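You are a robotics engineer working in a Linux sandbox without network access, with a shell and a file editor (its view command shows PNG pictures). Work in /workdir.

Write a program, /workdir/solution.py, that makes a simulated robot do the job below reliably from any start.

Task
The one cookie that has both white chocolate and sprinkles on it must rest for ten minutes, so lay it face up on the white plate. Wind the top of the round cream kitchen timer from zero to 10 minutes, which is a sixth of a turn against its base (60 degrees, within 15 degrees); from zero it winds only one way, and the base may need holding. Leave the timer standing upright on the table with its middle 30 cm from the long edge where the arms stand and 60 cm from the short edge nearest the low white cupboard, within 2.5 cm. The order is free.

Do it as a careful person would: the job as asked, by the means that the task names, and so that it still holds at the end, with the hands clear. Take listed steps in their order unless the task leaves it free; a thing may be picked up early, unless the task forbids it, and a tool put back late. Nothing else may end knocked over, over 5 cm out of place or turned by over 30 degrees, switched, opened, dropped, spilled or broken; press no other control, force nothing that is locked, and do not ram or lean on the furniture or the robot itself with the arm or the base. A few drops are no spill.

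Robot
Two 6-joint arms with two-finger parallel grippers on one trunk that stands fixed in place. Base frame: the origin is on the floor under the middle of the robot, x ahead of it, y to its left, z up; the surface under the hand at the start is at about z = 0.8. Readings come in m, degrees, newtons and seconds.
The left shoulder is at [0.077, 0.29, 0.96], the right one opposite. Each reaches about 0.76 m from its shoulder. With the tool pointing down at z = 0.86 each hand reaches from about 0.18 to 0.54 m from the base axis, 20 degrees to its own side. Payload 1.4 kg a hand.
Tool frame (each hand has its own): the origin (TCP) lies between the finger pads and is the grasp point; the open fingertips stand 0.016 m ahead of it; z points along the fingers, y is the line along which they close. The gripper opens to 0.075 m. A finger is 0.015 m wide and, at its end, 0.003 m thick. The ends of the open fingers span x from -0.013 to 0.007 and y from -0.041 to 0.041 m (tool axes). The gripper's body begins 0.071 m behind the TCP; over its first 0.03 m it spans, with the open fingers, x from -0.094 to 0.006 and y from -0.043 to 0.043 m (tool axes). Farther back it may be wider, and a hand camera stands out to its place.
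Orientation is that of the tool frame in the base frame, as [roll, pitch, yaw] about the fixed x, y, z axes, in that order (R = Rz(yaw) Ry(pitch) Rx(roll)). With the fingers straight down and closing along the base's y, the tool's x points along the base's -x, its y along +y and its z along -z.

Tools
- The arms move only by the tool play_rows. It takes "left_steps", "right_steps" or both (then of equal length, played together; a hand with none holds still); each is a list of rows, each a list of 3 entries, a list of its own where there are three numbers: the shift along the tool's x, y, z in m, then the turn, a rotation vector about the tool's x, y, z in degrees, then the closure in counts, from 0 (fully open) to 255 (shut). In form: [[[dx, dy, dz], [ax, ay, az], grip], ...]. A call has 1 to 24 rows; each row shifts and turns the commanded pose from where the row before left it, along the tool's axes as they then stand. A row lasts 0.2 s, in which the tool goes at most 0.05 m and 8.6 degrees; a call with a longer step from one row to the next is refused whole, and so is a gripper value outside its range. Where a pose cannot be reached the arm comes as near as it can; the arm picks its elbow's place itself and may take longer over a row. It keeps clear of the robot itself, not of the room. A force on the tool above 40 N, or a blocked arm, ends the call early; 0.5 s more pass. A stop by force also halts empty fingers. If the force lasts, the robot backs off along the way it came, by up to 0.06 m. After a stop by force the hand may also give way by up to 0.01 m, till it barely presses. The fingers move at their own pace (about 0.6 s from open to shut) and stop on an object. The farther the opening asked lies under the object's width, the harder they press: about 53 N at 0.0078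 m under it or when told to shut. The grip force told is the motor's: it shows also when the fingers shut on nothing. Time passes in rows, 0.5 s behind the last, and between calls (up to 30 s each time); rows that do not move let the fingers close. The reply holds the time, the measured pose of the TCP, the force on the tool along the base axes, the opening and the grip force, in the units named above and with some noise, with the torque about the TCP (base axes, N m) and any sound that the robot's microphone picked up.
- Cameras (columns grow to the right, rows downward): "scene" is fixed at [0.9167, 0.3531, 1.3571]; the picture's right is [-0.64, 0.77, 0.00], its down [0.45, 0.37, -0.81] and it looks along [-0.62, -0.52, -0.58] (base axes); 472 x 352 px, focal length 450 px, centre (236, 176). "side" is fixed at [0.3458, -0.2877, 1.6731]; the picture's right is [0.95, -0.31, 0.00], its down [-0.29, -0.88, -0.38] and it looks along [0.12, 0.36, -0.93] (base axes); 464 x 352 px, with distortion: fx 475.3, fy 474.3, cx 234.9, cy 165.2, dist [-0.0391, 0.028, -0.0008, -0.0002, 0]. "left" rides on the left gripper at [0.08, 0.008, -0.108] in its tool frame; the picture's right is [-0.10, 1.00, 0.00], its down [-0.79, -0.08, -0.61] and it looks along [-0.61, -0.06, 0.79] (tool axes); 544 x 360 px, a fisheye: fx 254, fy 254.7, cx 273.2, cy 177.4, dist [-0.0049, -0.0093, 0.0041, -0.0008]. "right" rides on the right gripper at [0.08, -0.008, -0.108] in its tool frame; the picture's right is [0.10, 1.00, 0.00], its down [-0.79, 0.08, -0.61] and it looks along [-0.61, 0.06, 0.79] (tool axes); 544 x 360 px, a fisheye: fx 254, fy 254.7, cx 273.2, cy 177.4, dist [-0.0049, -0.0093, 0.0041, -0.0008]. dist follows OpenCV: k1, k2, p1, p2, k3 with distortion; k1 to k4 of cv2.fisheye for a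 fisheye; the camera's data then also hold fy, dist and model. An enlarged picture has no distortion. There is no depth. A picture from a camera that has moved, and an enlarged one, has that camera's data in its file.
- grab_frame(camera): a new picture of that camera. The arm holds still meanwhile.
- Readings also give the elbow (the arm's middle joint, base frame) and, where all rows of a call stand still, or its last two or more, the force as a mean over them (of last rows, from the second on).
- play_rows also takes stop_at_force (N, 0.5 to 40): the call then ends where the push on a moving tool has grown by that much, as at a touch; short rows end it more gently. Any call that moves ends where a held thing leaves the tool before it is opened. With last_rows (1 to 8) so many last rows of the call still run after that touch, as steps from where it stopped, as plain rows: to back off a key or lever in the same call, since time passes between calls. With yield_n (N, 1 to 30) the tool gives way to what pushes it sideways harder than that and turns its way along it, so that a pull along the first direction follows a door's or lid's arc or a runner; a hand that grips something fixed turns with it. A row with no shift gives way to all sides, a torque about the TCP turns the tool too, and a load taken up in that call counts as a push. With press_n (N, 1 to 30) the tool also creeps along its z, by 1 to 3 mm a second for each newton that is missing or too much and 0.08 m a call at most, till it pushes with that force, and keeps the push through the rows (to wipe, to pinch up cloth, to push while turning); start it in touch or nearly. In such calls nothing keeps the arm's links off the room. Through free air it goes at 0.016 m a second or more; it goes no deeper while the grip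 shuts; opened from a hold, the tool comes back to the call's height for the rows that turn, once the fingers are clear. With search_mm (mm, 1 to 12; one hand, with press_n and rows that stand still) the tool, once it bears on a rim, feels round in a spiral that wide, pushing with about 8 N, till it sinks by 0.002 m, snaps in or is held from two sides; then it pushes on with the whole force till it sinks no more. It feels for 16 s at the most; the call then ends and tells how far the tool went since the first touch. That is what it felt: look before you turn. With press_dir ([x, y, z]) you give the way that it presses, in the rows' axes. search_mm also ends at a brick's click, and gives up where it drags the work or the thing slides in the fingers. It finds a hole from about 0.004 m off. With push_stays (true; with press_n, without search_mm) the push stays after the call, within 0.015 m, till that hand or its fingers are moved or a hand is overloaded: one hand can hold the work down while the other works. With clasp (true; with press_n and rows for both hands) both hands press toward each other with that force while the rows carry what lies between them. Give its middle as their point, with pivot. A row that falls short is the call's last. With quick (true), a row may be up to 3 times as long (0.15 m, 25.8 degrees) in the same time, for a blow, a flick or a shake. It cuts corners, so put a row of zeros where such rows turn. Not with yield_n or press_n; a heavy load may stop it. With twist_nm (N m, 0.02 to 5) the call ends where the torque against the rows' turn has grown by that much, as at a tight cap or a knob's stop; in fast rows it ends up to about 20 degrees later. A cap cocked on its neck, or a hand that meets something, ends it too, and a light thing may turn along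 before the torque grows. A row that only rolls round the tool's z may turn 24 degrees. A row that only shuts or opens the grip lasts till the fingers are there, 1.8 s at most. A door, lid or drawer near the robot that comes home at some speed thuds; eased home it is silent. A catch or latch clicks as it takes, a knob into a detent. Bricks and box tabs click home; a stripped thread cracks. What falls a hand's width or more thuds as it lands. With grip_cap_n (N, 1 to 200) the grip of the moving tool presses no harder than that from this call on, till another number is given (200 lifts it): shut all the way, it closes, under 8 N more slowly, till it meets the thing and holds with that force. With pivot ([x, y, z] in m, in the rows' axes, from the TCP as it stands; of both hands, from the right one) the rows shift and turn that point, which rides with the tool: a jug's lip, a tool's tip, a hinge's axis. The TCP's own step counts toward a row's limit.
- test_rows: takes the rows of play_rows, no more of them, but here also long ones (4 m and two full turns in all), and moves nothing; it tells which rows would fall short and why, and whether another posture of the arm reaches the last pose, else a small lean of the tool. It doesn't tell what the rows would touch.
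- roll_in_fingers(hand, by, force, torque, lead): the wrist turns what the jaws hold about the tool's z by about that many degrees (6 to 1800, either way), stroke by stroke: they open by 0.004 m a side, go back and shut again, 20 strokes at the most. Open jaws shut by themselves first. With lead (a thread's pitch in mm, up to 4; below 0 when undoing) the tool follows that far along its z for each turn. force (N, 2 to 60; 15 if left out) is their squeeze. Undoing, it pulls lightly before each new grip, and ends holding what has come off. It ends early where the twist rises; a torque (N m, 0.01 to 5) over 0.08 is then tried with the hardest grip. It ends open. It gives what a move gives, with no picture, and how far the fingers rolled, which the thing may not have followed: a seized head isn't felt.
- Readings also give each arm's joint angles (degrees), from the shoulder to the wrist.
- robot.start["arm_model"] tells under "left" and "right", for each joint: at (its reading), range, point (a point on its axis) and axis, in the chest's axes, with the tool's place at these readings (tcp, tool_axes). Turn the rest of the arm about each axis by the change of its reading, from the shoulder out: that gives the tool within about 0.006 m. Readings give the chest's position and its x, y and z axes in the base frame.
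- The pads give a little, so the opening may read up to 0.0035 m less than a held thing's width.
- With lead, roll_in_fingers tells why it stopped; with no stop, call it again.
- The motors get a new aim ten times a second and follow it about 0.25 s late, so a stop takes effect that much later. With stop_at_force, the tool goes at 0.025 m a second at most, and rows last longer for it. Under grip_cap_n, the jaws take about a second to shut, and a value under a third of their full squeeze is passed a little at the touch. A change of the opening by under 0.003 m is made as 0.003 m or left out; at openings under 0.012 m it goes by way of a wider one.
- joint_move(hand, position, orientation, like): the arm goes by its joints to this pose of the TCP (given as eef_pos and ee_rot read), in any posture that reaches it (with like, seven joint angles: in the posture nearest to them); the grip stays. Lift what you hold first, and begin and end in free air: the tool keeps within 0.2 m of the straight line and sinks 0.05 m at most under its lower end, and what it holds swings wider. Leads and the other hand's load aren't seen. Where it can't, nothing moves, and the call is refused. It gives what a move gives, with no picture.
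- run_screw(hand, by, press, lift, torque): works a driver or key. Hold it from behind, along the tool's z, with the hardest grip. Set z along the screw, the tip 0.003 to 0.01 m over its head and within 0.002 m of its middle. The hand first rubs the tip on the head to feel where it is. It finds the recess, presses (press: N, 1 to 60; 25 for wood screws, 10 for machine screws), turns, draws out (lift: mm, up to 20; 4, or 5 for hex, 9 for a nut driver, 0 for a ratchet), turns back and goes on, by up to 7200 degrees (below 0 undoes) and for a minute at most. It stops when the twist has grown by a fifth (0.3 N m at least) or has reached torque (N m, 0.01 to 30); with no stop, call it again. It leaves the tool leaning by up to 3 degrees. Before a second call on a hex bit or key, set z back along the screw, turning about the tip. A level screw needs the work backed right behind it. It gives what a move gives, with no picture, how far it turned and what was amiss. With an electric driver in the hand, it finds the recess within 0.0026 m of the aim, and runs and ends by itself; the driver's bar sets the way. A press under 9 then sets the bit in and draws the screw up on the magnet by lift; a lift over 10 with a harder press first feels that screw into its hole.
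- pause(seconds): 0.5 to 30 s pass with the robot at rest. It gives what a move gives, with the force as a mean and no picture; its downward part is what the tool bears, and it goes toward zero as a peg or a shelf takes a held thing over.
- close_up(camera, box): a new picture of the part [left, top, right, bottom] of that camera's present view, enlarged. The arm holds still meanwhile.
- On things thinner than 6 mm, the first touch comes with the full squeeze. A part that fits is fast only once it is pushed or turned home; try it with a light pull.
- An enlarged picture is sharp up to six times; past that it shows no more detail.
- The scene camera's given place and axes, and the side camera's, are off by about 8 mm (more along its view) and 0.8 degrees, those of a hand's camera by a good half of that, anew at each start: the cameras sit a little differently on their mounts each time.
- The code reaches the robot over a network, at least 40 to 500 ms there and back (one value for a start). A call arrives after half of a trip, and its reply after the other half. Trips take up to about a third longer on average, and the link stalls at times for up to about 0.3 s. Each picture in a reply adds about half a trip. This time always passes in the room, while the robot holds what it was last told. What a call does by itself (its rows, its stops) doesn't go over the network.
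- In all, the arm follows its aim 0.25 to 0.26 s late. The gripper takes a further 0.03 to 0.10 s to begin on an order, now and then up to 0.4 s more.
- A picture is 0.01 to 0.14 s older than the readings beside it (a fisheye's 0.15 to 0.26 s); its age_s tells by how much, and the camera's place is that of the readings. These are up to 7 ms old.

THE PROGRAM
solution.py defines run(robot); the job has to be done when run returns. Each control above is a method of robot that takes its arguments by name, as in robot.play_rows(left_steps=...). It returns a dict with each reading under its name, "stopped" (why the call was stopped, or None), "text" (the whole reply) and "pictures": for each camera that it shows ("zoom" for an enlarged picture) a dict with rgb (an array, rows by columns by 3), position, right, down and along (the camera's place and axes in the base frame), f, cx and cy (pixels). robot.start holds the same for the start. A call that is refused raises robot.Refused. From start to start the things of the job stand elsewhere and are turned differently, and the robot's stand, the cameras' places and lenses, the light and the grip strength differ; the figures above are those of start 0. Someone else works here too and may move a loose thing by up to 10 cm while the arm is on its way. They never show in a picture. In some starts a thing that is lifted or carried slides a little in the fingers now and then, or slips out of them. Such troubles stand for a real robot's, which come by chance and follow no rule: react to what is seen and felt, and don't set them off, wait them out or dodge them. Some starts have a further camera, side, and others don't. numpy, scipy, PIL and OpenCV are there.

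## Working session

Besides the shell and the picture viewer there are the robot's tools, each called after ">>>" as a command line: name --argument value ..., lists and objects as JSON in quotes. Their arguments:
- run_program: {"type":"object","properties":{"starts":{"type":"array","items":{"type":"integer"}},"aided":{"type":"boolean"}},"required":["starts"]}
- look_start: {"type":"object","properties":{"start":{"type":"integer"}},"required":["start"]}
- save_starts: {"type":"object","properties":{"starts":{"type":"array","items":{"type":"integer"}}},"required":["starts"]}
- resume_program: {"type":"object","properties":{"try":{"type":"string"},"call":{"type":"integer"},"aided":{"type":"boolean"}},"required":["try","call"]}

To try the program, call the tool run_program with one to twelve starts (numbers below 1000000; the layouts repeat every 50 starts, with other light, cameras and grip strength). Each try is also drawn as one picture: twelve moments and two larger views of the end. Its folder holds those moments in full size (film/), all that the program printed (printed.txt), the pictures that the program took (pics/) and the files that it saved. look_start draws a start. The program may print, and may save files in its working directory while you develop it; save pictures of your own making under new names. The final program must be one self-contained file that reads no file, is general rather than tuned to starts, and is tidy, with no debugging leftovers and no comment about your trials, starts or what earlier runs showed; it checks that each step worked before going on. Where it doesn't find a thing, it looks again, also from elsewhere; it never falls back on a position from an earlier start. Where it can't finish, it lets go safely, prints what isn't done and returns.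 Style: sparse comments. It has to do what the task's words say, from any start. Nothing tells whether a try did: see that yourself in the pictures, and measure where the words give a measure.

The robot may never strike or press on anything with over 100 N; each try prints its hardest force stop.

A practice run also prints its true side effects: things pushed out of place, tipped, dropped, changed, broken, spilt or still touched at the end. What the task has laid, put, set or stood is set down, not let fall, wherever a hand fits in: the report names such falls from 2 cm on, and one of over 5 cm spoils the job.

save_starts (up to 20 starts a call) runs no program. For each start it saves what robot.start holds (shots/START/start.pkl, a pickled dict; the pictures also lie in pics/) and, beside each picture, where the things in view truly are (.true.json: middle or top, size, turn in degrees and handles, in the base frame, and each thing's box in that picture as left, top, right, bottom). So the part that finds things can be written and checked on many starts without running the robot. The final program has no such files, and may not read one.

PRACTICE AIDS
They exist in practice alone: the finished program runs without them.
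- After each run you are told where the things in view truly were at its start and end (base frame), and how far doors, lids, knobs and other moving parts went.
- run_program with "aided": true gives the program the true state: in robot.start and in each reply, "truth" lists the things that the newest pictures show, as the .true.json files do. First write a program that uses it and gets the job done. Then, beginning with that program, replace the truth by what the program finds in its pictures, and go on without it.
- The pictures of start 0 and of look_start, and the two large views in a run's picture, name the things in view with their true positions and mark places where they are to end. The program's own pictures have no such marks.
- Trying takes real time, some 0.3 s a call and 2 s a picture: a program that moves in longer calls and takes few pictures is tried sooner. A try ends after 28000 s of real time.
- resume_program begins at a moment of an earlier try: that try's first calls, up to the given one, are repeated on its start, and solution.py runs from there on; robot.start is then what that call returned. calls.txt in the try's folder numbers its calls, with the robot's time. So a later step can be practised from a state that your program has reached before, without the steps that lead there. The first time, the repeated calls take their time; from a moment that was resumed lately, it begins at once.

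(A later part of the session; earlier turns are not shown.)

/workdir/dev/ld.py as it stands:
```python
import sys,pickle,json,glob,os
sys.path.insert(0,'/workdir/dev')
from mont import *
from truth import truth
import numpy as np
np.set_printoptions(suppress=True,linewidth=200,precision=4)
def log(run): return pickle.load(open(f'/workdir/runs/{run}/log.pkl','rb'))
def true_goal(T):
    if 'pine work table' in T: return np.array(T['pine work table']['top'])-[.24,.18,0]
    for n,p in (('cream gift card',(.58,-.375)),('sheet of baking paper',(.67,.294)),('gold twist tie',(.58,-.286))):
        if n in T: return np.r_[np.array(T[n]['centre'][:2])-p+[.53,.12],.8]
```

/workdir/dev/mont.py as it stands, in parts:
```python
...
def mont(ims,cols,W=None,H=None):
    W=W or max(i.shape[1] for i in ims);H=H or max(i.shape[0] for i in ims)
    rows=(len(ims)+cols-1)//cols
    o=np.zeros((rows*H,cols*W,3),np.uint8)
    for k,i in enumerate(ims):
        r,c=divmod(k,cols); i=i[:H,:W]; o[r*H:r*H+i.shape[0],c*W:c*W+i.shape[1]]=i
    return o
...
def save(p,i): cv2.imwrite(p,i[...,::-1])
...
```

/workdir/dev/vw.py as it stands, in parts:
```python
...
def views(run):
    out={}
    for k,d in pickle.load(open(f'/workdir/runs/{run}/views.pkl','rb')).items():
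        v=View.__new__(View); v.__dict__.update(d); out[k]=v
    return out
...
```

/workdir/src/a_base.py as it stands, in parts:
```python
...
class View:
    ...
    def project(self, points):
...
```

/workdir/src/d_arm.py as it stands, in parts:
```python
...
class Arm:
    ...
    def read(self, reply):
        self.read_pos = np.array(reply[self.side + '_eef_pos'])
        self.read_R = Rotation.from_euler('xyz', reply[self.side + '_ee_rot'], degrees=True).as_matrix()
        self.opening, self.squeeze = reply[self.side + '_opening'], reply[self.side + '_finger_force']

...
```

```bash
cd /workdir && cat runs/049_start64/printed.txt | head -30; cut -c1-210 runs/049_start64/trace.txt | grep -v fit_timer | sed -n 1,170p
```

```text
Looking again: the timer is no longer where it was.
Looking again: the cookie is no longer where it was.
Looking again: the cookie is no longer where it was.
Looking again: the cookie is no longer where it was.
Looking again: the cookie is no longer where it was.
Looking again: the cookie is no longer where it was.
Looking again: the cookie is no longer where it was.
Looking again: the cookie is no longer where it was.
Looking again: the cookie is no longer where it was.
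Looking again: the cookie is no longer where it was.
Looking again: the cookie is no longer where it was.
Looking again: the cookie is no longer where it was.
Looking again: the cookie is no longer where it was.
Looking again: the cookie is no longer where it was.
Looking again: the cookie is no longer where it was.
Looking again: the cookie is no longer where it was.
Looking again: the cookie is no longer where it was.
Not done: lay the cookie on the plate, wind the timer.
  1   0.0 park(left)
  1   0.0   move(left, [210.0, 380.0, 970.0], R(h0.0 t0.0 r0.0)) -> [-5.2, -5.2, -1.7, 0.4, 0.4, 0.9] @ ([209.6, 379.6, 969.1] R(h0.1 t0.4 r0.3)) o74.9/0.1 f[3.6, 2.9, 2.8]
  2   1.9 park(right)
  2   1.9   move(right, [210.0, -380.0, 970.0], R(h0.0 t0.0 r0.0)) -> [12.2, 1.7, 0.0, 0.1, 1.9, -3.2] @ ([209.9, -381.9, 973.2] R(h-0.0 t0.7 r-0.7)) o74.9/0.0 f[1.4, -0.1, 0.3]
  3   4.4 survey() goal [573.0, 221.0, 800.0] offs [[1.1, -4.8, 4.9, -5.7, 0.7, 0.9], [0.3, 0.6, -1.1, 3.0, -0.4, -1.2]]
  3   4.4   move(left, [360.0, 100.0, 980.0], R(h-40.0 t3.0 r0.0)) -> [10.3, 9.6, -5.1, 2.2, -1.5, -4.6] @ ([357.8, 101.5, 984.6] R(h-39.7 t3.8 r-0.1)) o74.9/0.1 f[-7.5, 5.5, -3.9]
  6   7.9   move(left, [480.0, 160.0, 990.0], R(h-10.0 t15.0 r0.0)) -> [-3.9, -11.7, 17.0, 4.0, 1.1, -2.6] @ ([476.0, 158.9, 992.6] R(h-11.0 t14.3 r0.1)) o74.9/0.1 f[-7.7, 2.3, -3.1]
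  9  11.1   move(left, [370.0, 310.0, 980.0], R(h35.0 t3.0 r0.0)) -> [-9.3, 4.1, -2.0, -5.9, 3.3, 7.4] @ ([375.9, 306.7, 972.6] R(h35.1 t3.5 r0.3)) o74.9/0.0 f[-1.1, 0.4, -0.8]
 12  14.8   park(left)
 12  14.8     move(left, [210.0, 380.0, 970.0], R(h0.0 t0.0 r0.0)) -> [-5.3, 12.2, -7.0, -1.3, 0.0, -2.6] @ ([211.3, 380.0, 972.6] R(h0.4 t0.8 r0.3)) o74.9/0.2 f[4.2, -0.5, 1.6]
 13  17.1   find_mount(left, (V0 V1 V2)) [-5.4, -0.2, 3.4]
 13  17.1   move(right, [360.0, -100.0, 980.0], R(h40.0 t3.0 r0.0)) -> [-18.7, 11.6, 8.3, -0.2, -0.4, -1.2] @ ([360.2, -99.6, 981.2] R(h39.5 t4.2 r0.4)) o74.9/0.1 f[-7.0, -5.9, -4.0]
 16  20.7   move(right, [480.0, -160.0, 990.0], R(h10.0 t15.0 r0.0)) -> [5.9, -4.2, -17.9, 1.2, -3.4, -0.5] @ ([478.8, -156.6, 990.5] R(h11.0 t14.7 r-0.3)) o74.9/0.0 f[-11.4, -4.5, -4.9]
 19  24.0   move(right, [370.0, -310.0, 980.0], R(h-35.0 t3.0 r-0.0)) -> [8.9, -14.7, -4.5, -3.4, -0.7, 3.1] @ ([373.4, -309.3, 976.9] R(h-34.7 t2.8 r-0.9)) o74.9/0.1 f[3.5, -0.1, 1.6]
 22  27.6   park(right)
 22  27.6     move(right, [210.0, -380.0, 970.0], R(h0.0 t0.0 r0.0)) -> [7.0, 6.9, 12.2, 2.2, 2.1, -1.5] @ ([207.8, -382.1, 971.5] R(h-0.7 t0.6 r-0.4)) o74.9/0.1 f[3.7, -0.1, 1.4]
 23  29.8   find_mount(right, (V3 V4 V5)) [-0.4, 3.3, 1.8]
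 24  29.8 find_things()
 25  29.8   find_plate(V6) -> [600.9, 3.5, 800.0]
 25  29.8   find_timer(V6) -> [721.9, 145.1, 800.0]
 25  29.8     sight_timer(V6, [734.9, 138.9, 800.0]) -> ([721.9, 145.1, 800.8] V7)
 26  29.8   find_cookie(V6) -> [416.0, 62.0, 800.0]
 26  29.8     sight_cookie(V6, [415.0, 61.0, 800.0], 0.300) -> [416.0, 62.0, 800.0]
 27  29.8   park(left)
 27  29.8   park(right)
 27  29.8 carry_timer() !! Setback('the timer is no longer where it was')
 27  29.8   take_timer(W(left c1.3 [721.9, 145.1, 843.0] h-3 t62)) !! Setback('the timer is no longer where it was')
 27  29.8     glide(left, [648.4, 149.2, 896.9], R(h-3.2 t62.0 r-0.0))
 27  29.8       move(left, [253.7, 354.8, 956.7], R(h0.1 t12.4 r1.2), 0.015, 6) -> [8.5, -18.2, 6.3, 5.9, 0.6, 0.8] @ ([247.8, 354.2, 955.9] R(h-0.3 t11.3 r0.8)) o74.9/0.0 f[-0.3, 1.4, 0.3]
 28  68.1       move(left, [303.0, 329.1, 949.2], R(h-0.2 t18.6 r0.9), 0.015, 6) -> [7.6, -2.1, -2.0, 0.3, -0.1, 0.9] @ ([302.8, 329.2, 948.3] R(h-0.1 t18.4 r0.5)) o74.9/0.1 f[-4.8, -1.2, -2.3]
 29  69.8       move(left, [352.4, 303.4, 941.8], R(h-0.6 t24.7 r0.7), 0.015, 6) -> [-5.7, 7.7, 5.2, -0.2, -0.4, -0.7] @ ([352.5, 303.8, 942.5] R(h-0.9 t25.2 r1.0)) o74.9/0.1 f[-1.0, 1.5, 0.5]
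 30  71.3       move(left, [401.7, 277.7, 934.3], R(h-1.0 t30.9 r0.4), 0.015, 6) -> [1.8, -9.2, 1.0, 0.6, 0.5, 0.0] @ ([401.0, 277.2, 934.3] R(h-1.0 t30.4 r0.3)) o74.9/0.0 f[-4.5, 1.4, -1.8]
 31  72.8       move(left, [451.0, 252.0, 926.8], R(h-1.4 t37.2 r0.3), 0.015, 6) -> [-4.1, 0.2, 0.7, -0.5, -1.0, -0.7] @ ([451.6, 253.0, 927.5] R(h-1.4 t37.2 r0.5)) o74.9/0.1 f[-3.0, 2.0, -0.4]
 32  74.3       move(left, [500.4, 226.3, 919.3], R(h-1.8 t43.4 r0.1), 0.015, 6) -> [2.5, 4.0, -7.5, -1.6, -1.6, 0.5] @ ([501.9, 227.9, 918.8] R(h-1.4 t43.6 r-0.0)) o74.9/0.1 f[-4.6, 1.8, 0.1]
 33  75.8       move(left, [549.7, 200.6, 911.9], R(h-2.3 t49.6 r0.0), 0.015, 6) -> [-2.9, 0.0, 2.2, 0.3, -0.4, -1.7] @ ([549.4, 200.9, 913.6] R(h-2.4 t49.6 r0.2)) o74.9/0.2 f[0.6, 0.0, 0.4]
 34  77.3       move(left, [599.0, 174.9, 904.4], R(h-2.7 t55.8 r-0.0), 0.015, 6) -> [0.8, -0.9, 1.9, 0.1, 0.3, -1.6] @ ([598.9, 174.6, 906.0] R(h-2.8 t55.7 r-0.1)) o74.9/0.1 f[-5.9, 2.0, 0.2]
 35  78.8       move(left, [648.4, 149.2, 896.9], R(h-3.2 t62.0 r0.0), 0.015, 6) -> [7.3, 3.3, -3.9, -0.9, -0.7, -1.6] @ ([649.3, 149.8, 898.5] R(h-2.9 t62.2 r-0.4)) o74.9/0.1 f[-3.0, 2.1, 2.1]
 36  80.3     meet_timer(left) !! Setback('the timer is no longer where it was')
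 36  80.3       look(left) -> V8 err [-3.9, 8.1, 33.4] rest [-7.9, -2.2, 1.2] n3
 38  81.5       sight_timer(V8, [721.9, 145.1, 800.0])
 39  81.5 park(left)
 39  81.5   move(left, [210.0, 380.0, 970.0], R(h0.0 t0.0 r0.0)) -> [-2.8, 10.4, -4.0, -5.2, 3.2, 3.2] @ ([215.2, 376.8, 966.8] R(h0.2 t0.6 r0.2)) o74.9/0.0 f[5.4, 1.6, 2.0]
 40  89.8 park(right)
 40  89.8 find_things()
 41  89.8   find_plate(V10) -> [600.9, 3.5, 800.0]
 41  89.8   find_timer(V10) -> [745.3, 236.9, 800.0]
 41  89.8     sight_timer(V10, [721.9, 145.1, 800.0])
 42  89.8     sight_timer(V10, [757.7, 227.9, 800.0]) -> ([745.3, 236.9, 801.3] V12)
 43  89.8   find_cookie(V10) -> [416.0, 62.0, 800.0]
 43  89.8     sight_cookie(V10, [416.0, 62.0, 800.0], 0.220) -> [416.0, 62.0, 800.0]
 44  89.8   park(left)
 44  89.8   park(right)
 44  89.8 carry_timer()
 44  89.8   take_timer(W(left c1.6 [745.3, 236.9, 843.0] h-5 t62)) -> W(left c7.1 [737.4, 237.6, 843.0] h-5 t62)
 44  89.8     glide(left, [672.0, 243.6, 896.9], R(h-5.3 t62.0 r0.0))
 44  89.8       move(left, [272.3, 360.2, 958.1], R(h-0.4 t8.3 r-0.2), 0.015, 6) -> [-6.8, -15.4, 10.6, 6.2, -1.7, 0.8] @ ([266.1, 361.9, 957.2] R(h-1.0 t7.4 r0.2)) o74.9/0.1 f[-2.8, -0.4, -1.6]
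 45 102.5       move(left, [329.4, 343.5, 949.3], R(h-1.1 t15.9 r-0.4), 0.015, 6) -> [0.4, -1.9, -4.0, 0.0, -1.1, -2.0] @ ([329.3, 344.6, 951.3] R(h-0.8 t15.8 r-0.5)) o74.9/0.1 f[-5.8, -0.4, -2.6]
 46 104.2       move(left, [386.5, 326.9, 940.6], R(h-1.8 t23.6 r-0.6), 0.015, 6) -> [0.3, 2.1, 2.2, 1.3, 0.8, -0.7] @ ([385.2, 326.1, 941.2] R(h-1.9 t23.7 r-0.6)) o74.9/0.0 f[-3.2, 0.1, 0.1]
 47 105.9       move(left, [443.6, 310.2, 931.9], R(h-2.5 t31.3 r-0.7), 0.015, 6) -> [5.1, 2.2, -5.4, -1.8, -1.0, -1.0] @ ([445.3, 311.2, 932.8] R(h-2.2 t31.4 r-1.0)) o74.9/0.1 f[1.0, -0.1, 0.3]
 48 107.7       move(left, [500.7, 293.6, 923.1], R(h-3.2 t39.0 r-0.6), 0.015, 6) -> [-1.4, -0.9, 2.6, 0.0, -0.4, 0.2] @ ([500.6, 293.9, 922.9] R(h-3.4 t38.9 r-0.6)) o74.9/0.0 f[-6.1, 0.8, 0.1]
 49 109.4       move(left, [557.8, 276.9, 914.4], R(h-3.9 t46.7 r-0.5), 0.015, 6) -> [-4.1, -0.5, -0.4, 0.8, -1.1, -0.1] @ ([557.0, 278.0, 914.4] R(h-3.9 t46.6 r-0.3)) o74.9/0.2 f[-6.8, 1.1, -0.1]
 50 111.1       move(left, [614.9, 260.3, 905.7], R(h-4.6 t54.3 r-0.3), 0.015, 6) -> [2.3, 2.9, -1.1, -1.4, 1.1, -1.7] @ ([616.3, 259.2, 907.3] R(h-4.6 t54.5 r-0.4)) o74.9/0.0 f[-1.7, 0.5, 1.0]
 51 112.8       move(left, [672.0, 243.6, 896.9], R(h-5.3 t62.0 r0.0), 0.015, 6) -> [3.0, 3.2, 0.1, -2.0, -0.1, -2.6] @ ([674.0, 243.7, 899.5] R(h-5.3 t62.2 r-0.2)) o74.9/0.0 f[-4.0, 1.0, 1.2]
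 52 114.4     meet_timer(left) -> ([755.8, 243.3, 817.1] V14)
 52 114.4       look(left) -> V13 err [-5.4, 8.8, 34.3] rest [-7.9, -2.2, 1.2] n3
 54 115.6       sight_timer(V13, [745.3, 236.9, 800.0]) -> ([755.8, 243.3, 817.1] V14)
 55 115.6     settle(left, [701.5, 240.9, 866.6], R(h-5.3 t62.0 r0.0))
 55 115.6       move(left, [701.5, 240.9, 866.6], R(h-5.3 t62.0 r0.0)) -> [3.5, 13.7, -3.4, 0.5, 3.2, -1.3] @ ([700.9, 237.7, 867.9] R(h-5.1 t62.8 r-0.1)) o74.9/0.0 f[-6.3, 0.4, 1.9]
 56 121.4     meet_timer(left) -> ([749.0, 239.8, 802.3] V16)
 56 121.4       look(left) -> V15 err [-13.1, 2.8, 19.6] rest [-18.4, -8.6, -15.8] n3
 58 122.6       sight_timer(V15, [745.3, 236.9, 800.0]) -> ([749.0, 239.8, 802.3] V16)
 59 122.6     settle(left, [736.3, 237.7, 854.9], R(h-5.3 t62.0 r0.0))
 59 122.6       move(left, [736.3, 237.7, 854.9], R(h-5.3 t62.0 r0.0)) -> [-0.3, -12.2, -1.4, -1.2, 1.0, 3.0] @ ([737.5, 236.7, 851.9] R(h-5.2 t61.3 r-0.0)) o74.9/0.1 f[-11.5, 0.7, 1.9]
 60 128.3       move(left, [736.3, 237.7, 854.9], R(h-5.3 t62.0 r0.0)) -> [-6.4, -9.9, -0.2, 0.7, -0.8, 7.2] @ ([735.7, 238.5, 847.7] R(h-5.3 t61.4 r0.3)) o74.9/0.2 f[-1.3, 0.1, -0.6]
 61 129.6       move(left, [736.3, 237.7, 854.9], R(h-5.3 t62.0 r0.0)) -> [-5.2, -4.7, 1.3, -0.5, -0.5, 5.5] @ ([736.8, 238.2, 849.4] R(h-5.3 t61.7 r0.3)) o74.9/0.0 f[-4.9, 0.0, -1.5]
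 62 130.9       move(left, [736.3, 237.7, 854.9], R(h-5.3 t62.0 r0.0)) -> [-1.0, 0.2, 2.2, 0.1, -0.1, 2.4] @ ([736.2, 237.8, 852.5] R(h-5.4 t62.0 r0.1)) o74.9/0.2 f[1.6, -0.2, -0.8]
 63 132.3     meet_timer(left) -> ([752.7, 236.4, 802.2] V18)
 63 132.3       look(left) -> V17 err [-12.2, 0.2, 19.3] rest [-22.1, -11.5, -18.1] n3
 65 133.5       sight_timer(V17, [745.3, 236.9, 800.0]) -> ([752.7, 236.4, 802.2] V18)
 66 133.5     settle(left, [728.3, 238.4, 854.9], R(h-5.3 t62.0 r0.0))
 66 133.5       move(left, [728.3, 238.4, 854.9], R(h-5.3 t62.0 r0.0)) -> [-0.8, 1.9, 0.5, -0.4, -0.3, 0.3] @ ([728.7, 238.8, 854.6] R(h-5.3 t62.1 r0.1)) o74.9/0.1 f[-0.8, -0.5, -0.9]
 67 140.0     fingers(left, 0) @ ([727.2, 238.8, 853.8] R(h-5.3 t61.8 r-0.2)) o60.5/40.1 f[6.1, -0.4, 0.4]
 68 142.1   settle(left, [727.2, 238.8, 887.8], R(h-5.3 t61.8 r-0.2))
 68 142.1     move(left, [727.2, 238.8, 887.8], R(h-5.3 t61.8 r-0.2)) -> [-4.3, -62.7, 0.3, 7.7, -1.1, 23.5] @ ([719.5, 239.9, 864.3] R(h-5.3 t58.2 r-0.3)) o60.5/40.2 f[5.1, -0.6, -3.9]
 69 143.8     move(left, [727.2, 238.8, 887.8], R(h-5.3 t61.8 r-0.2)) -> [-1.4, -10.4, -1.5, 2.1, 0.1, -0.1] @ ([725.1, 238.8, 888.0] R(h-5.3 t61.2 r-0.1)) o60.5/39.9 f[-3.2, -0.3, -3.2]
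 70 145.4   glide(left, [561.8, 233.8, 888.9], R(h-48.8 t62.0 r0.0))
 70 145.4     move(left, [670.7, 237.1, 888.3], R(h-19.8 t61.5 r-0.2), 0.015, 6) -> [9.1, 1.3, -11.0, 0.7, -0.3, 3.3] @ ([669.9, 237.4, 884.9] R(h-19.1 t61.7 r-0.6)) o60.5/40.0 f[5.2, -1.2, -3.2]
 71 146.9     move(left, [616.2, 235.5, 888.6], R(h-34.3 t61.8 r-0.1), 0.015, 6) -> [0.3, 23.2, 0.1, -4.1, -0.5, -6.4] @ ([620.3, 236.0, 895.0] R(h-34.3 t62.9 r0.6)) o60.5/39.8 f[11.6, 0.0, -3.5]
 72 148.4     move(left, [561.8, 233.8, 888.9], R(h-48.8 t62.0 r0.0), 0.015, 6) -> [-7.3, 16.1, -5.5, -3.6, -0.2, -2.2] @ ([565.4, 234.0, 891.1] R(h-48.4 t62.3 r1.0)) o60.5/40.3 f[5.4, 0.3, -3.5]
 73 149.9   look(left) -> V19 err [-16.5, 6.2, 14.5] rest [-11.0, -0.3, -7.4] n4
 75 151.1   sight_timer(V19, [573.0, 221.0, 834.0]) -> ([589.5, 228.5, 847.0] V20)
 76 151.1   touch_down(left, [561.0, 234.2, 853.5], R(h-48.8 t62.0 r0.0))
 76 151.1     move(left, [561.0, 234.2, 895.5], R(h-48.8 t62.0 r0.0)) -> [-4.0, -10.2, 0.0, 2.7, -3.7, 1.9] @ ([558.2, 237.9, 893.5] R(h-48.8 t61.4 r-0.3)) o60.5/39.1 f[5.9, 1.2, -3.0]
 77 156.5     move(left, [561.0, 234.2, 888.5], R(h-48.8 t62.0 r0.0)) -> [2.5, 19.0, 3.1, -1.8, -1.3, -8.8] @ ([562.8, 235.5, 897.4] R(h-48.9 t62.8 r0.7)) o60.5/39.9 f[0.3, 1.2, 0.5]
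 78 157.8     move(left, [562.8, 235.5, 892.4], R(h-48.9 t62.8 r0.7)) -> [-0.5, 10.0, 0.2, -0.7, -0.1, -4.6] @ ([563.5, 235.6, 897.0] R(h-48.9 t63.2 r1.2)) o60.5/39.5 f[0.2, 0.0, 0.7]
 79 159.1     move(left, [563.5, 235.6, 892.0], R(h-48.9 t63.2 r1.2)) -> [-0.6, 0.6, 0.2, 0.2, 0.1, -1.3] @ ([563.4, 235.5, 893.3] R(h-48.9 t63.2 r1.2)) o60.5/39.9 f[0.2, 0.0, 0.9]
 80 160.4     move(left, [561.0, 234.2, 888.3], R(h-48.8 t62.0 r0.0)) -> [2.6, 0.8, 5.0, 1.3, 2.5, 0.9] @ ([559.7, 231.7, 887.3] R(h-49.0 t62.1 r-0.1)) o60.5/39.7 f[-4.0, 0.0, -0.3]
 81 161.8     move(left, [561.0, 234.2, 882.3], R(h-48.8 t62.0 r0.0)) -> [3.0, -15.7, 1.8, 2.2, 1.2, 3.3] @ ([558.8, 233.0, 879.1] R(h-48.9 t61.5 r-0.8)) o60.5/39.7 f[-4.2, 0.8, -1.5]
 82 163.1     move(left, [561.0, 234.2, 874.1], R(h-48.8 t62.0 r0.0)) -> [1.6, 10.8, 3.5, -2.7, 0.7, -4.4] @ ([563.6, 233.6, 878.4] R(h-49.0 t62.5 r0.4)) o60.5/39.3 f[0.0, -0.1, -0.4]
 83 164.4     move(left, [563.6, 233.6, 873.4], R(h-49.0 t62.5 r0.4)) -> [1.1, -0.6, -3.6, -0.3, 0.2, -0.5] @ ([564.0, 233.4, 873.9] R(h-48.7 t62.5 r0.3)) o60.5/39.2 f[0.6, 0.6, 1.1]
 84 165.7     move(left, [561.0, 234.2, 868.9], R(h-48.8 t62.0 r0.0)) -> [2.9, 5.2, -1.1, -1.1, 0.1, -0.3] @ ([562.0, 234.1, 869.2] R(h-48.7 t62.3 r0.1)) o60.5/39.3 f[-0.8, 0.0, -0.5]
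 85 167.0     move(left, [561.0, 234.2, 864.2], R(h-48.8 t62.0 r0.0)) -> [-2.8, -3.8, 1.3, 0.3, -0.2, -0.5] @ ([560.7, 234.4, 864.6] R(h-48.8 t61.7 r-0.1)) o60.5/39.3 f[-0.2, 0.2, 0.1]
 86 168.3     move(left, [561.0, 234.2, 859.6], R(h-48.8 t62.0 r0.0)) -> [-2.4, -6.4, 0.8, -0.2, 0.1, 1.0] @ ([561.2, 234.1, 858.7] R(h-48.8 t61.7 r-0.2)) o60.5/39.4 f[-0.2, -0.7, 1.4]
 87 169.7     move(left, [561.0, 234.2, 853.7], R(h-48.8 t62.0 r0.0)) -> [-1.8, 13.9, 2.8, -2.2, -0.3, -3.2] @ ([563.1, 234.5, 856.9] R(h-48.9 t62.4 r0.7)) o60.5/39.0 f[-0.1, -0.2, 1.7]
 88 171.0     move(left, [563.1, 234.5, 851.9], R(h-48.9 t62.4 r0.7)) -> [2.2, 16.9, 4.7, -2.2, 1.9, -4.9] @ ([565.4, 232.6, 856.8] R(h-49.2 t63.2 r1.3)) o60.5/39.6 f[2.1, 1.3, 0.1]
 89 172.5     move(left, [565.4, 232.6, 864.9], R(h-49.2 t63.2 r1.3), 0.010) -> [0.7, 1.9, -3.2, 0.1, -0.7, 8.2] @ ([565.3, 233.3, 856.7] R(h-49.0 t63.3 r1.4)) o60.5/39.3 f[1.1, 0.6, -2.2]
 90 173.8   fingers(left, 0.075) @ ([565.3, 233.5, 856.6] R(h-49.1 t63.3 r1.3)) o74.9/0.0 f[1.8, -0.7, -1.0]
 91 175.0   move(left, [547.5, 253.5, 905.0], R(h-49.1 t63.3 r1.3), 0.015) -> [2.6, -11.0, -3.3, 0.3, 0.8, 4.7] @ ([547.2, 252.8, 900.3] R(h-48.9 t63.0 r0.8)) o74.9/0.1 f[1.4, -0.5, -3.0]
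 92 176.5 park(left)
 92 176.5   move(left, [210.0, 380.0, 970.0], R(h0.0 t0.0 r0.0)) -> [13.4, 10.3, 8.6, -1.4, -1.9, -1.2] @ ([211.4, 381.9, 971.2] R(h-0.5 t1.0 r-0.8)) o74.9/0.1 f[-0.6, -1.4, -1.4]
 93 179.6 park(right)
 93 179.6 find_things()
 94 179.6   find_plate(V21) -> [600.9, 3.5, 800.0]
 94 179.6   find_timer(V21) -> [580.3, 220.3, 800.0]
 94 179.6     sight_timer(V21, [573.0, 221.0, 800.0]) -> ([580.3, 220.3, 800.6] V22)
 95 179.6   find_cookie(V21) -> [416.0, 62.0, 800.0]
 95 179.6     sight_cookie(V21, [416.0, 62.0, 800.0], 0.220) -> [416.0, 62.0, 800.0]
 96 179.6   park(left)
 96 179.6   park(right)
 96 179.6 lay_cookie()
 96 179.6   take_cookie(W(right c0.3 [416.0, 62.0, 800.0] h35 t42)) -> [416.8, 60.9, 800.0]
 96 179.6     glide(right, [370.4, 29.5, 900.2], R(h35.5 t42.0 r0.0))
 96 179.6       move(right, [221.0, -324.4, 966.7], R(h5.1 t4.6 r2.5), 0.015, 6) -> [-2.4, -8.9, -7.1, 1.5, -0.9, -0.5] @ ([219.5, -323.5, 967.3] R(h5.5 t4.3 r2.7)) o74.9/0.0 f[1.2, -1.7, 1.9]
 97 189.8       move(right, [242.4, -273.8, 957.2], R(h9.5 t9.9 r3.4), 0.015, 6) -> [-5.4, 5.8, 1.6, -0.5, -0.5, -1.8] @ ([242.8, -273.3, 959.0] R(h9.4 t10.4 r3.7)) o74.9/0.0 f[1.1, -1.9, 0.1]
 98 191.5       move(right, [263.7, -223.3, 947.7], R(h13.9 t15.3 r3.9), 0.015, 6) -> [-5.6, 5.3, -1.8, 0.3, -1.6, -2.0] @ ([263.5, -221.7, 949.7] R(h14.0 t15.7 r4.1)) o74.9/0.0 f[0.8, -0.6, 2.3]
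 99 193.0       move(right, [285.1, -172.7, 938.2], R(h18.3 t20.7 r3.9), 0.015, 6) -> [-2.1, -1.1, 1.0, 0.5, 0.9, 1.2] @ ([284.6, -173.6, 937.0] R(h18.2 t20.7 r4.1)) o74.9/0.0 f[-1.6, -1.5, 0.3]
100 194.5       move(right, [306.4, -122.1, 928.7], R(h22.7 t26.1 r3.6), 0.015, 6) -> [10.8, -11.3, 2.5, 2.5, 2.5, 5.7] @ ([303.9, -124.6, 923.0] R(h22.5 t25.2 r3.3)) o74.9/0.1 f[-3.9, -2.4, -2.3]
101 196.0       move(right, [327.7, -71.6, 919.2], R(h27.1 t31.4 r2.8), 0.015, 6) -> [-0.6, 2.0, -0.8, 0.3, -0.7, -1.1] @ ([327.5, -70.9, 920.3] R(h27.1 t31.6 r2.8)) o74.9/0.0 f[-4.1, -4.2, -1.4]
102 197.5       move(right, [349.1, -21.0, 909.7], R(h31.3 t36.8 r1.6), 0.015, 6) -> [-1.5, -2.9, 8.5, -0.1, 1.0, 0.5] @ ([349.2, -22.0, 909.2] R(h30.9 t36.7 r1.7)) o74.9/0.1 f[-1.9, -2.1, 0.1]
103 199.0       move(right, [370.4, 29.5, 900.2], R(h35.5 t42.0 r-0.0), 0.015, 6) -> [1.5, -2.1, -2.7, -0.3, -0.6, -3.6] @ ([370.8, 30.1, 903.8] R(h35.6 t41.9 r-0.0)) o74.9/0.0 f[-3.0, -5.3, -0.2]
104 200.5     look(right) -> V23 err [-3.1, -6.7, -8.4] rest [1.4, -2.3, -2.2] n4
106 201.7     sight_cookie(V23, [416.0, 62.0, 800.0], 0.180) -> [417.0, 61.0, 800.0]
107 201.7     settle(right, [410.8, 56.6, 837.2], R(h35.5 t42.0 r0.0))
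107 201.7       move(right, [410.8, 56.6, 837.2], R(h35.5 t42.0 r0.0)) -> [3.6, 6.1, 1.5, 1.1, -0.9, -1.5] @ ([409.8, 57.5, 838.8] R(h35.4 t42.2 r-0.4)) o74.9/0.0 f[-1.4, -0.2, 1.9]
108 207.2     look(right) -> V24 err [-3.2, -6.6, -9.9] rest [0.7, -1.4, -1.8] n5
110 208.3     sight_cookie(V24, [416.0, 62.0, 800.0], 0.100) -> [410.0, 67.0, 800.0]
111 208.3     touch_down(right, [410.8, 56.6, 815.2], R(h35.5 t42.0 r0.0))
111 208.3       move(right, [410.8, 56.6, 833.5], R(h35.5 t42.0 r0.0)) -> [-1.4, 0.4, -6.0, -1.0, -0.1, -0.4] @ ([411.8, 56.6, 833.9] R(h35.8 t42.1 r0.1)) o74.9/0.1 f[-1.9, -1.3, 1.8]
112 212.7       move(right, [410.8, 56.6, 828.9], R(h35.5 t42.0 r0.0)) -> [-4.0, 5.1, -1.0, -2.2, -1.2, -2.6] @ ([413.0, 57.8, 831.5] R(h35.5 t42.4 r0.0)) o74.9/0.1 f[-1.4, -1.6, 1.6]
113 213.9       move(right, [410.8, 56.6, 826.5], R(h35.5 t42.0 r0.0)) -> [-8.9, 6.2, 0.7, -1.7, -1.0, -0.8] @ ([412.6, 57.6, 827.3] R(h35.4 t42.6 r0.2)) o74.9/0.0 f[-1.6, -1.6, 1.3]
114 215.4       move(right, [410.8, 56.6, 822.3], R(h35.5 t42.0 r0.0)) -> [-4.0, 3.0, -2.1, 0.2, -1.3, -2.2] @ ([410.6, 57.9, 824.6] R(h35.6 t42.3 r0.1)) o74.9/0.1 f[1.4, 0.8, 1.8]
115 216.7       move(right, [410.8, 56.6, 819.6], R(h35.5 t42.0 r0.0)) -> [8.6, -7.4, 4.7, 1.6, 1.8, 3.2] @ ([409.3, 54.8, 816.4] R(h35.2 t41.4 r-0.2)) o74.9/0.1 f[-2.1, -3.0, 1.5]
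116 218.2       move(right, [410.8, 56.6, 811.4], R(h35.5 t42.0 r0.0)) -> [-12.5, 10.2, 2.8, -2.5, -1.6, -6.7] @ ([413.3, 58.2, 818.1] R(h35.3 t42.9 r0.2)) o74.9/0.1 f[-0.9, -0.8, 3.1]
117 219.5       move(right, [413.3, 58.2, 824.8], R(h35.3 t42.9 r0.2), 0.010) -> [5.8, -4.6, 2.5, 0.6, 1.1, 7.5] @ ([412.6, 57.1, 817.3] R(h35.2 t42.5 r0.1)) o74.9/0.0 f[-1.3, -0.1, -0.9]
118 220.8     look(right) -> V25 err [-2.9, -7.4, -9.7] rest [0.7, -1.7, -1.0] n6
120 221.9     sight_cookie(V25, [416.0, 62.0, 800.0], 0.100) -> [412.0, 41.0, 800.0]
121 221.9     pinch(right, 0.058, 0.047)
121 221.9       fingers(right, 0.065) @ ([412.7, 56.6, 817.6] R(h35.3 t42.5 r0.4)) o65.2/0.0 f[-1.0, 0.1, 0.8]
122 225.8       fingers(right, 0.061) @ ([412.0, 56.1, 817.2] R(h35.1 t42.3 r0.1)) o60.8/0.1 f[-1.0, -2.4, 0.3]
123 227.2       fingers(right, 0.058) @ ([412.3, 55.8, 817.2] R(h35.2 t42.3 r0.2)) o58.0/0.1 f[-2.5, -2.9, -0.2]
124 228.6       fingers(right, 0.064) @ ([412.1, 56.0, 817.2] R(h35.1 t42.3 r0.1)) o64.1/0.1 f[-0.7, -1.1, 0.8]
125 229.7       fingers(right, 0.060) @ ([412.3, 55.7, 817.2] R(h35.2 t42.2 r0.2)) o60.1/0.1 f[-2.1, -2.3, 0.2]
126 231.1       fingers(right, 0.058) @ ([412.1, 55.8, 817.3] R(h35.1 t42.2 r0.1)) o56.9/0.0 f[-2.0, -0.8, 0.4]
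127 232.6       fingers(right, 0.063) @ ([412.0, 56.0, 817.3] R(h35.2 t42.2 r0.1)) o63.0/0.2 f[-1.0, -0.9, 0.3]
128 233.6       fingers(right, 0.059) @ ([411.9, 56.1, 817.3] R(h35.2 t42.2 r0.1)) o59.0/0.1 f[-0.9, -1.0, 1.8]
129 235.0       fingers(right, 0.057) @ ([412.0, 56.0, 817.3] R(h35.2 t42.2 r0.0)) o56.2/0.2 f[-1.2, -1.3, 1.6]
130 236.4       fingers(right, 0.062) @ ([412.0, 55.9, 817.3] R(h35.1 t42.1 r0.1)) o61.9/0.1 f[-1.8, -1.2, 0.6]
131 237.5       fingers(right, 0.058) @ ([412.0, 55.9, 817.3] R(h35.2 t42.1 r0.0)) o58.0/0.0 f[-0.4, -1.3, 0.2]
132 238.9       fingers(right, 0.056) @ ([411.9, 56.0, 817.3] R(h35.2 t42.1 r0.0)) o55.1/0.9 f[-0.6, -1.9, 0.8]
133 240.3       fingers(right, 0.061) @ ([411.8, 56.1, 817.2] R(h35.2 t42.1 r0.0)) o61.2/0.1 f[-1.2, -1.5, 0.2]
134 241.4       fingers(right, 0.057) @ ([411.8, 56.1, 817.2] R(h35.3 t42.1 r0.0)) o57.2/0.1 f[-1.8, -0.5, 0.1]
135 242.5       fingers(right, 0.055) @ ([411.9, 56.0, 817.2] R(h35.2 t42.1 r-0.0)) o54.7/3.6 f[-0.6, -1.0, 1.7]
136 243.9   settle(right, [410.8, 56.6, 848.2], R(h35.5 t42.0 r0.0))
136 243.9     move(right, [410.8, 56.6, 848.2], R(h35.5 t42.0 r0.0)) -> [14.6, -18.0, 2.5, 1.7, 4.2, 13.1] @ ([409.1, 52.4, 835.1] R(h35.3 t40.7 r-0.1)) o54.4/0.2 f[0.0, 0.4, -5.6]
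137 245.6     move(right, [410.8, 56.6, 848.2], R(h35.5 t42.0 r0.0)) -> [0.5, -2.1, 0.3, 0.5, 0.3, -0.7] @ ([410.4, 56.3, 848.9] R(h35.5 t41.9 r0.0)) o54.4/0.2 f[0.3, -0.5, -3.1]
138 246.9   glide(right, [594.4, -0.1, 848.2], R(h29.3 t42.0 r0.0))
138 246.9     move(right, [456.4, 42.2, 848.7], R(h33.9 t41.9 r0.0), 0.015, 6) -> [-16.5, 19.7, -0.7, -0.2, -2.8, -11.8] @ ([456.6, 45.0, 860.6] R(h34.0 t43.4 r0.2)) o54.4/0.4 f[-2.3, -1.5, 0.0]
139 248.5     move(right, [502.4, 28.1, 848.6], R(h32.4 t41.9 r0.0), 0.015, 6) -> [-5.6, 5.3, 3.8, -1.0, -1.0, -0.7] @ ([503.4, 29.1, 849.3] R(h32.2 t42.4 r0.1)) o54.4/0.4 f[-8.8, -5.7, 0.0]
140 250.0     move(right, [548.4, 14.0, 848.4], R(h30.8 t42.0 r0.0), 0.015, 6) -> [2.7, -0.7, -5.4, 0.0, -0.4, -2.0] @ ([548.4, 14.4, 850.4] R(h31.2 t41.9 r-0.1)) o54.4/0.1 f[-9.3, -5.7, -0.2]
141 251.6     move(right, [594.4, -0.1, 848.2], R(h29.3 t42.0 r0.0), 0.015, 6) -> [1.2, -1.8, 0.9, -1.0, -0.3, -1.5] @ ([595.4, 0.2, 849.8] R(h29.2 t41.9 r-0.0)) o54.4/0.1 f[-9.3, -5.1, 0.1]
```

```bash
cd /workdir && cut -c1-190 runs/049_start64/trace.txt | grep -v fit_timer | sed -n 171,230p | grep -v ' move(left'; cut -c1-190 runs/049_start64/trace.txt | grep -E 'take_cookie|sight_cookie' | sed -n 9,30p; ls runs/049_start64/film runs/049_start64; cat dev/t_ck4.py
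```

```text
143 253.1   find_plate(V26) -> [606.9, 3.5, 800.0]
143 253.1   touch_down(right, [594.4, -0.1, 820.2], R(h29.3 t42.0 r0.0))
143 253.1     move(right, [594.4, -0.1, 844.8], R(h29.3 t42.0 r0.0)) -> [3.2, -2.8, 2.0, -1.0, -0.5, -2.9] @ ([595.4, 0.4, 847.7] R(h29.2 t41.8 r-0.1)) o54.4/0.1 f[-1.7, -2.1, 1.8]
144 254.8     move(right, [594.4, -0.1, 842.7], R(h29.3 t42.0 r0.0)) -> [1.7, 0.4, 3.8, 0.5, 0.3, 6.4] @ ([594.0, -0.4, 836.3] R(h29.1 t42.0 r-0.1)) o54.4/0.1 f[1.9, 0.6, 0.8]
145 256.1     move(right, [594.4, -0.1, 831.3], R(h29.3 t42.0 r0.0)) -> [3.0, -2.9, -1.4, 1.6, 0.6, -1.3] @ ([592.9, -0.7, 832.7] R(h29.4 t41.8 r-0.1)) o54.4/0.1 f[-0.9, -1.0, 1.8]
146 257.4     move(right, [594.4, -0.1, 827.7], R(h29.3 t42.0 r0.0)) -> [3.8, -4.4, -1.4, 1.3, 0.6, 0.2] @ ([593.1, -0.7, 827.5] R(h29.4 t41.7 r-0.1)) o54.4/0.0 f[-3.8, -1.8, 0.5]
147 258.7     move(right, [594.4, -0.1, 822.5], R(h29.3 t42.0 r0.0)) -> [-6.9, 11.7, -2.2, -2.9, -1.8, -1.3] @ ([597.3, 1.7, 823.7] R(h29.4 t42.8 r0.0)) o54.4/0.0 f[4.4, 2.8, 1.7]
148 260.1     move(right, [594.4, -0.1, 818.7], R(h29.3 t42.0 r0.0)) -> [-5.8, 6.4, -3.4, -1.6, -1.0, -3.2] @ ([596.1, 0.9, 821.9] R(h29.5 t42.5 r0.1)) o54.4/0.2 f[1.1, -0.3, 1.9]
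149 261.4     move(right, [596.1, 0.9, 816.9], R(h29.5 t42.5 r0.1)) -> [-2.7, 2.5, -1.2, -0.7, -0.5, -4.5] @ ([596.8, 1.4, 821.3] R(h29.6 t42.7 r0.2)) o54.4/0.0 f[1.0, 0.6, 2.3]
150 262.7     move(right, [596.8, 1.4, 828.9], R(h29.6 t42.7 r0.2), 0.010) -> [-0.0, -0.0, 0.0, 0.1, 0.1, 7.3] @ ([596.7, 1.3, 821.6] R(h29.6 t42.7 r0.2)) o54.4/0.1 f[-4.4, -2.7, 0.3]
151 264.0   fingers(right, 0.064) @ ([595.6, 0.9, 821.8] R(h29.5 t42.3 r0.1)) o64.1/0.1 f[-1.9, -1.1, 0.5]
152 265.2   move(right, [578.0, -9.1, 905.0], R(h29.5 t42.3 r0.1), 0.015) -> [18.4, -31.8, -0.7, 1.9, 1.1, 18.6] @ ([576.1, -10.1, 886.4] R(h29.5 t40.2 r0.1)) o64.1/0.0 f[0.8, 1.1, -2.4]
153 267.1 park(left)
153 267.1 park(right)
153 267.1   move(right, [559.3, -19.7, 910.0], R(h29.5 t40.2 r0.1), 0.020) -> [-11.7, 17.6, -0.8, -2.4, -0.2, -7.3] @ ([561.7, -19.5, 917.3] R(h29.6 t41.4 r0.2)) o74.9/0.0 f[8.2, 5.0, 0.5]
154 268.4   move(right, [210.0, -380.0, 970.0], R(h0.0 t0.0 r0.0)) -> [0.1, 6.8, 1.1, -0.7, -1.5, -4.6] @ ([210.7, -378.5, 974.6] R(h-0.1 t0.4 r-0.0)) o74.9/0.0 f[5.1, -1.1, 3.4]
155 271.7 find_things()
156 271.7   find_plate(V27) -> [600.9, 3.5, 800.0]
156 271.7   find_timer(V27) -> [580.4, 220.3, 800.0]
156 271.7     sight_timer(V27, [580.3, 220.3, 800.0]) -> ([580.4, 220.3, 800.7] V28)
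157 271.7   find_cookie(V27) -> [541.0, 26.0, 814.8]
157 271.7     sight_cookie(V27, [600.9, 3.5, 805.0], 0.220)
158 271.7     sight_cookie(V27, [525.0, 27.0, 800.0], 0.300) -> [541.0, 26.0, 814.8]
159 271.7   park(left)
159 271.7   park(right)
159 271.7 lay_cookie() !! Setback('the cookie is no longer where it was')
159 271.7   take_cookie(W(right c0.3 [541.0, 26.0, 814.8] h34 t42)) !! Setback('the cookie is no longer where it was')
159 271.7     glide(right, [494.7, -5.4, 900.2], R(h34.1 t42.0 r0.0))
159 271.7       move(right, [246.2, -331.8, 965.3], R(h4.1 t5.7 r1.4), 0.015, 6) -> [1.4, -5.8, 3.6, 4.3, 2.1, -1.6] @ ([241.9, -333.9, 966.9] R(h3.9 t5.3 r1.3)) o74.9/0.1 f[2.7, -0.7, 2.5]
160 286.6       move(right, [281.7, -285.2, 956.0], R(h8.3 t10.9 r2.4), 0.015, 6) -> [-1.1, -10.7, -1.5, 3.7, 0.3, 0.8] @ ([278.0, -285.5, 955.2] R(h8.4 t10.4 r2.5)) o74.9/0.0 f[-0.1, -1.0, 
161 288.3       move(right, [317.2, -238.6, 946.7], R(h12.7 t16.2 r3.0), 0.015, 6) -> [2.2, 0.8, 0.6, -0.6, 0.4, 0.2] @ ([317.8, -239.0, 946.5] R(h12.6 t16.2 r2.8)) o74.9/0.0 f[-4.0, -0.1, -
162 290.0       move(right, [352.7, -191.9, 937.4], R(h17.0 t21.4 r3.2), 0.015, 6) -> [-1.3, 2.1, -0.6, -0.2, -0.4, 0.4] @ ([352.9, -191.6, 937.0] R(h17.1 t21.6 r3.2)) o74.9/0.2 f[-4.2, -2.1
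163 291.5       move(right, [388.2, -145.3, 928.1], R(h21.4 t26.6 r3.0), 0.015, 6) -> [4.2, 1.7, -3.1, 0.6, 0.8, -0.5] @ ([387.6, -146.1, 928.7] R(h21.6 t26.6 r2.7)) o74.9/0.1 f[-4.8, -2.7, 
164 293.0       move(right, [423.7, -98.7, 918.8], R(h25.7 t31.8 r2.4), 0.015, 6) -> [-3.4, -4.7, 5.8, -1.5, 0.2, -1.3] @ ([425.2, -98.9, 920.2] R(h25.4 t31.7 r2.6)) o74.9/0.0 f[-3.9, -2.6, 
165 294.8       move(right, [459.2, -52.0, 909.5], R(h30.0 t36.9 r1.4), 0.015, 6) -> [-2.0, -0.2, 6.7, -0.2, 0.2, -2.0] @ ([459.4, -52.2, 911.5] R(h29.6 t37.0 r1.5)) o74.9/0.0 f[-6.4, -3.6, 
166 296.4       move(right, [494.7, -5.4, 900.2], R(h34.1 t42.0 r-0.0), 0.015, 6) -> [-0.9, 8.2, -3.9, -1.2, 0.6, -2.0] @ ([495.9, -5.9, 902.2] R(h34.4 t42.4 r-0.2)) o74.9/0.1 f[-7.6, -5.7, 
167 297.9     look(right) -> V29 err [-4.0, -6.6, -8.7] rest [0.4, -1.4, -0.3] n7
169 299.1     sight_cookie(V29, [541.0, 26.0, 814.8], 0.180) -> [533.0, 41.0, 811.4]
170 299.1     settle(right, [525.4, 35.9, 852.0], R(h34.1 t42.0 r0.0))
170 299.1       move(right, [525.4, 35.9, 852.0], R(h34.1 t42.0 r0.0)) -> [-0.9, 6.7, -5.9, -1.6, -1.6, -0.4] @ ([527.0, 37.4, 852.4] R(h34.5 t42.3 r-0.2)) o74.9/0.1 f[2.3, 1.8, -0.3]
171 305.0     look(right) -> V30 err [-2.9, -7.7, -9.6] rest [1.4, -1.5, -0.2] n8
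173 306.2     sight_cookie(V30, [541.0, 26.0, 814.8], 0.100) -> [530.0, 25.0, 811.4]
174 306.2     touch_down(right, [525.4, 35.9, 830.0], R(h34.1 t42.0 r0.0))
174 306.2       move(right, [525.4, 35.9, 847.8], R(h34.1 t42.0 r0.0)) -> [0.8, 5.6, -1.6, -0.9, -1.0, -1.3] @ ([526.3, 36.9, 849.1] R(h34.2 t42.2 r-0.2)) o74.9/0.0 f[4.2, 3.0, 1.2]
175 310.6       move(right, [525.4, 35.9, 844.1], R(h34.1 t42.0 r0.0)) -> [2.1, -5.8, 2.6, 0.7, -0.4, -1.3] @ ([524.8, 36.2, 845.3] R(h34.0 t41.7 r0.1)) o74.9/0.1 f[0.4, 0.1, 2.9]
176 311.9       move(right, [525.4, 35.9, 840.3], R(h34.1 t42.0 r0.0)) -> [-2.8, -2.6, 3.7, -0.3, 0.7, -2.1] @ ([525.7, 35.2, 842.5] R(h33.9 t42.0 r0.2)) o74.9/0.0 f[1.0, 1.0, 1.6]
177 313.2       move(right, [525.4, 35.9, 837.5], R(h34.1 t42.0 r0.0)) -> [-2.4, 1.7, 4.2, 0.1, 0.4, 1.0] @ ([525.3, 35.5, 836.5] R(h33.9 t42.2 r0.1)) o74.9/0.1 f[-2.7, -1.7, 2.8]
178 314.5       move(right, [525.4, 35.9, 831.5], R(h34.1 t42.0 r0.0)) -> [1.0, -4.4, 0.8, 0.7, 0.6, 1.0] @ ([524.7, 35.2, 830.5] R(h34.1 t41.8 r0.1)) o74.9/0.1 f[-3.9, -3.1, 2.5]
179 315.8       move(right, [525.4, 35.9, 825.5], R(h34.1 t42.0 r0.0)) -> [0.4, 1.3, -2.1, -0.2, -1.1, -0.3] @ ([525.7, 36.9, 825.9] R(h34.2 t42.0 r-0.1)) o74.9/0.1 f[-0.8, -0.2, 1.4]
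180 317.1       move(right, [525.4, 35.9, 820.9], R(h34.1 t42.0 r0.0)) -> [-2.2, 5.8, -0.4, -1.7, -1.0, -1.6] @ ([527.1, 36.9, 822.5] R(h34.2 t42.3 r-0.1)) o74.9/0.0 f[0.2, 0.2, 1.1]
181 318.5       move(right, [525.4, 35.9, 817.5], R(h34.1 t42.0 r0.0)) -> [-5.6, 14.0, 0.7, -2.5, -1.6, -4.7] @ ([528.0, 37.5, 822.2] R(h34.1 t42.8 r-0.2)) o74.9/0.0 f[1.9, 2.5, 3.3]
182 319.8       move(right, [528.0, 37.5, 817.2], R(h34.1 t42.8 r-0.2)) -> [-4.5, 7.5, -0.1, -1.0, -0.5, -4.4] @ ([528.9, 38.0, 821.6] R(h34.1 t43.3 r-0.2)) o74.9/0.1 f[1.3, 1.1, 2.9]
183 321.1       move(right, [528.9, 38.0, 830.7], R(h34.1 t43.3 r-0.2), 0.010) -> [0.2, 2.2, 1.2, -0.1, 0.3, 8.5] @ ([529.0, 37.7, 822.2] R(h34.0 t43.4 r-0.3)) o74.9/0.0 f[1.4, 0.1, 2.1]
184 322.4     look(right) -> V31 err [-3.2, -9.2, -9.7] rest [0.8, -2.6, 0.1] n9
186 323.6     sight_cookie(V31, [541.0, 26.0, 814.8], 0.100)
187 323.6 park(left)
187 323.6 park(right)
187 323.6   move(right, [511.5, 24.8, 910.0], R(h34.0 t43.3 r-0.3), 0.020) -> [29.2, -41.6, -3.0, 2.8, 2.8, 18.2] @ ([508.7, 22.0, 891.8] R(h34.2 t40.4 r-0.4)) o74.9/0.2 f[-1.0, -1.3, -2.4]
188 328.4   move(right, [210.0, -380.0, 970.0], R(h0.0 t0.0 r0.0)) -> [-20.2, 1.8, -5.9, -1.6, -0.3, -0.1] @ ([211.6, -379.7, 970.1] R(h0.3 t1.2 r1.2)) o74.9/0.1 f[2.7, -2.0, 0.8]
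189 331.8 find_things()
158 271.7     sight_cookie(V27, [525.0, 27.0, 800.0], 0.300) -> [541.0, 26.0, 814.8]
159 271.7   take_cookie(W(right c0.3 [541.0, 26.0, 814.8] h34 t42)) !! Setback('the cookie is no longer where it was')
169 299.1     sight_cookie(V29, [541.0, 26.0, 814.8], 0.180) -> [533.0, 41.0, 811.4]
173 306.2     sight_cookie(V30, [541.0, 26.0, 814.8], 0.100) -> [530.0, 25.0, 811.4]
186 323.6     sight_cookie(V31, [541.0, 26.0, 814.8], 0.100)
191 331.8     sight_cookie(V32, [541.0, 26.0, 814.8], 0.220) -> [537.0, 26.0, 811.4]
192 331.8   take_cookie(W(left c0.4 [537.0, 26.0, 811.4] h-30 t46)) !! Setback('the cookie is no longer where it was')
202 354.1     sight_cookie(V34, [537.0, 26.0, 811.4], 0.180) -> [523.0, 16.0, 812.2]
206 359.9     sight_cookie(V35, [537.0, 26.0, 811.4], 0.100)
211 367.3     sight_cookie(V36, [523.0, 27.0, 800.0], 0.300) -> [540.0, 26.0, 815.2]
212 367.3   take_cookie(W(right c0.5 [540.0, 26.0, 815.2] h4 t42)) -> [540.4, 21.2, 815.2]
223 389.4     sight_cookie(V38, [540.0, 26.0, 815.2], 0.180) -> [524.0, 20.0, 811.6]
227 395.6     sight_cookie(V39, [540.0, 26.0, 815.2], 0.100) -> [535.0, 22.0, 811.6]
243 416.9     sight_cookie(V40, [540.0, 26.0, 815.2], 0.100) -> [517.0, 28.0, 811.6]
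301 487.1     sight_cookie(V42, [600.9, 3.5, 805.0], 0.220)
302 487.1     sight_cookie(V42, [495.0, 15.0, 800.0], 0.300) -> [493.0, 16.0, 800.0]
303 487.1   take_cookie(W(left c1.8 [493.0, 16.0, 800.0] h-3 t42)) !! Setback('the cookie is no longer where it was')
313 508.7     sight_cookie(V44, [493.0, 16.0, 800.0], 0.180)
317 514.2     sight_cookie(V45, [493.0, 16.0, 800.0], 0.220) -> [493.0, 16.0, 800.0]
318 514.2   take_cookie(W(right c2.0 [493.0, 16.0, 800.0] h-4 t42)) !! Setback('the cookie is no longer where it was')
328 533.2     sight_cookie(V47, [493.0, 16.0, 800.0], 0.180)
332 539.2     sight_cookie(V48, [495.0, 15.0, 800.0], 0.300) -> [493.0, 16.0, 800.0]
runs/049_start64:
calls.txt
film
film.png
log.pkl
pics
printed.txt
solution.py
trace.txt
views.pkl

runs/049_start64/film:
00_0s.png
01_55s.png
02_102s.png
03_148s.png
04_226s.png
05_287s.png
06_431s.png
07_540s.png
08_602s.png
09_693s.png
10_803s.png
11_901s.png
exec(open('/workdir/dev/vw.py').read())
import re
ims=[]
for arg in sys.argv[1:]:
  run,ks=arg.split(':'); ks=[int(k) for k in ks.split(',')]
  L=log(run); V=views(run)
  for line in open(f'runs/{run}/trace.txt'):
    m=re.match(r'\s*(\d+)\s+\S+\s+sight_cookie\(V(\d+), (\[.*?\]), (\S+)\)(?: -> (\[.*\]))?',line)
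    if m and int(m[2]) in ks and L[int(m[1])][0]=='close_up':
        k=int(m[1]); v=V[int(m[2])]; z=View(L[k][2]['pictures']['zoom'],v.camera); z.pos,z.R=v.pos,v.R@v.given_R.T@z.R
        im=z.rgb.copy(); g=np.array(eval(m[3]))/1000; r=np.array(eval(m[5] or '[0,0,0]'))/1000
        for c,col in ((g,(0,255,0)),(r,(255,0,0))):
            for h in (0.004,):
                p=z.project(c+0.027*toward(np.arange(0,360,10.))+UP*h)
                for q in p: cv2.circle(im,tuple(int(a) for a in q),2,col,-1)
        im=cv2.resize(im,(400,int(400*im.shape[0]/im.shape[1])))[:400]
        ims.append(lab(im,run+' V'+m[2]))
save('view/ck.png',mont(ims,4))
```

```bash
cd /workdir && python dev/t_ck4.py 049_start64:23,24,25,27,29,30,31,32,40,42,44,47 && python - <<'E'
exec(open('/workdir/dev/vw.py').read())
V=views('049_start64')
ims=[]
for k in (21,26,27):
    v=V[k]; c=v.project(np.array([0.52,0.03,0.81])).astype(int)
    ims.append(cv2.resize(v.rgb[max(c[1]-70,0):c[1]+70,max(c[0]-90,0):c[0]+90],None,fx=3,fy=3,interpolation=cv2.INTER_CUBIC))
save('view/a.png',mont(ims,3))
E
```

```text
(no output)
```

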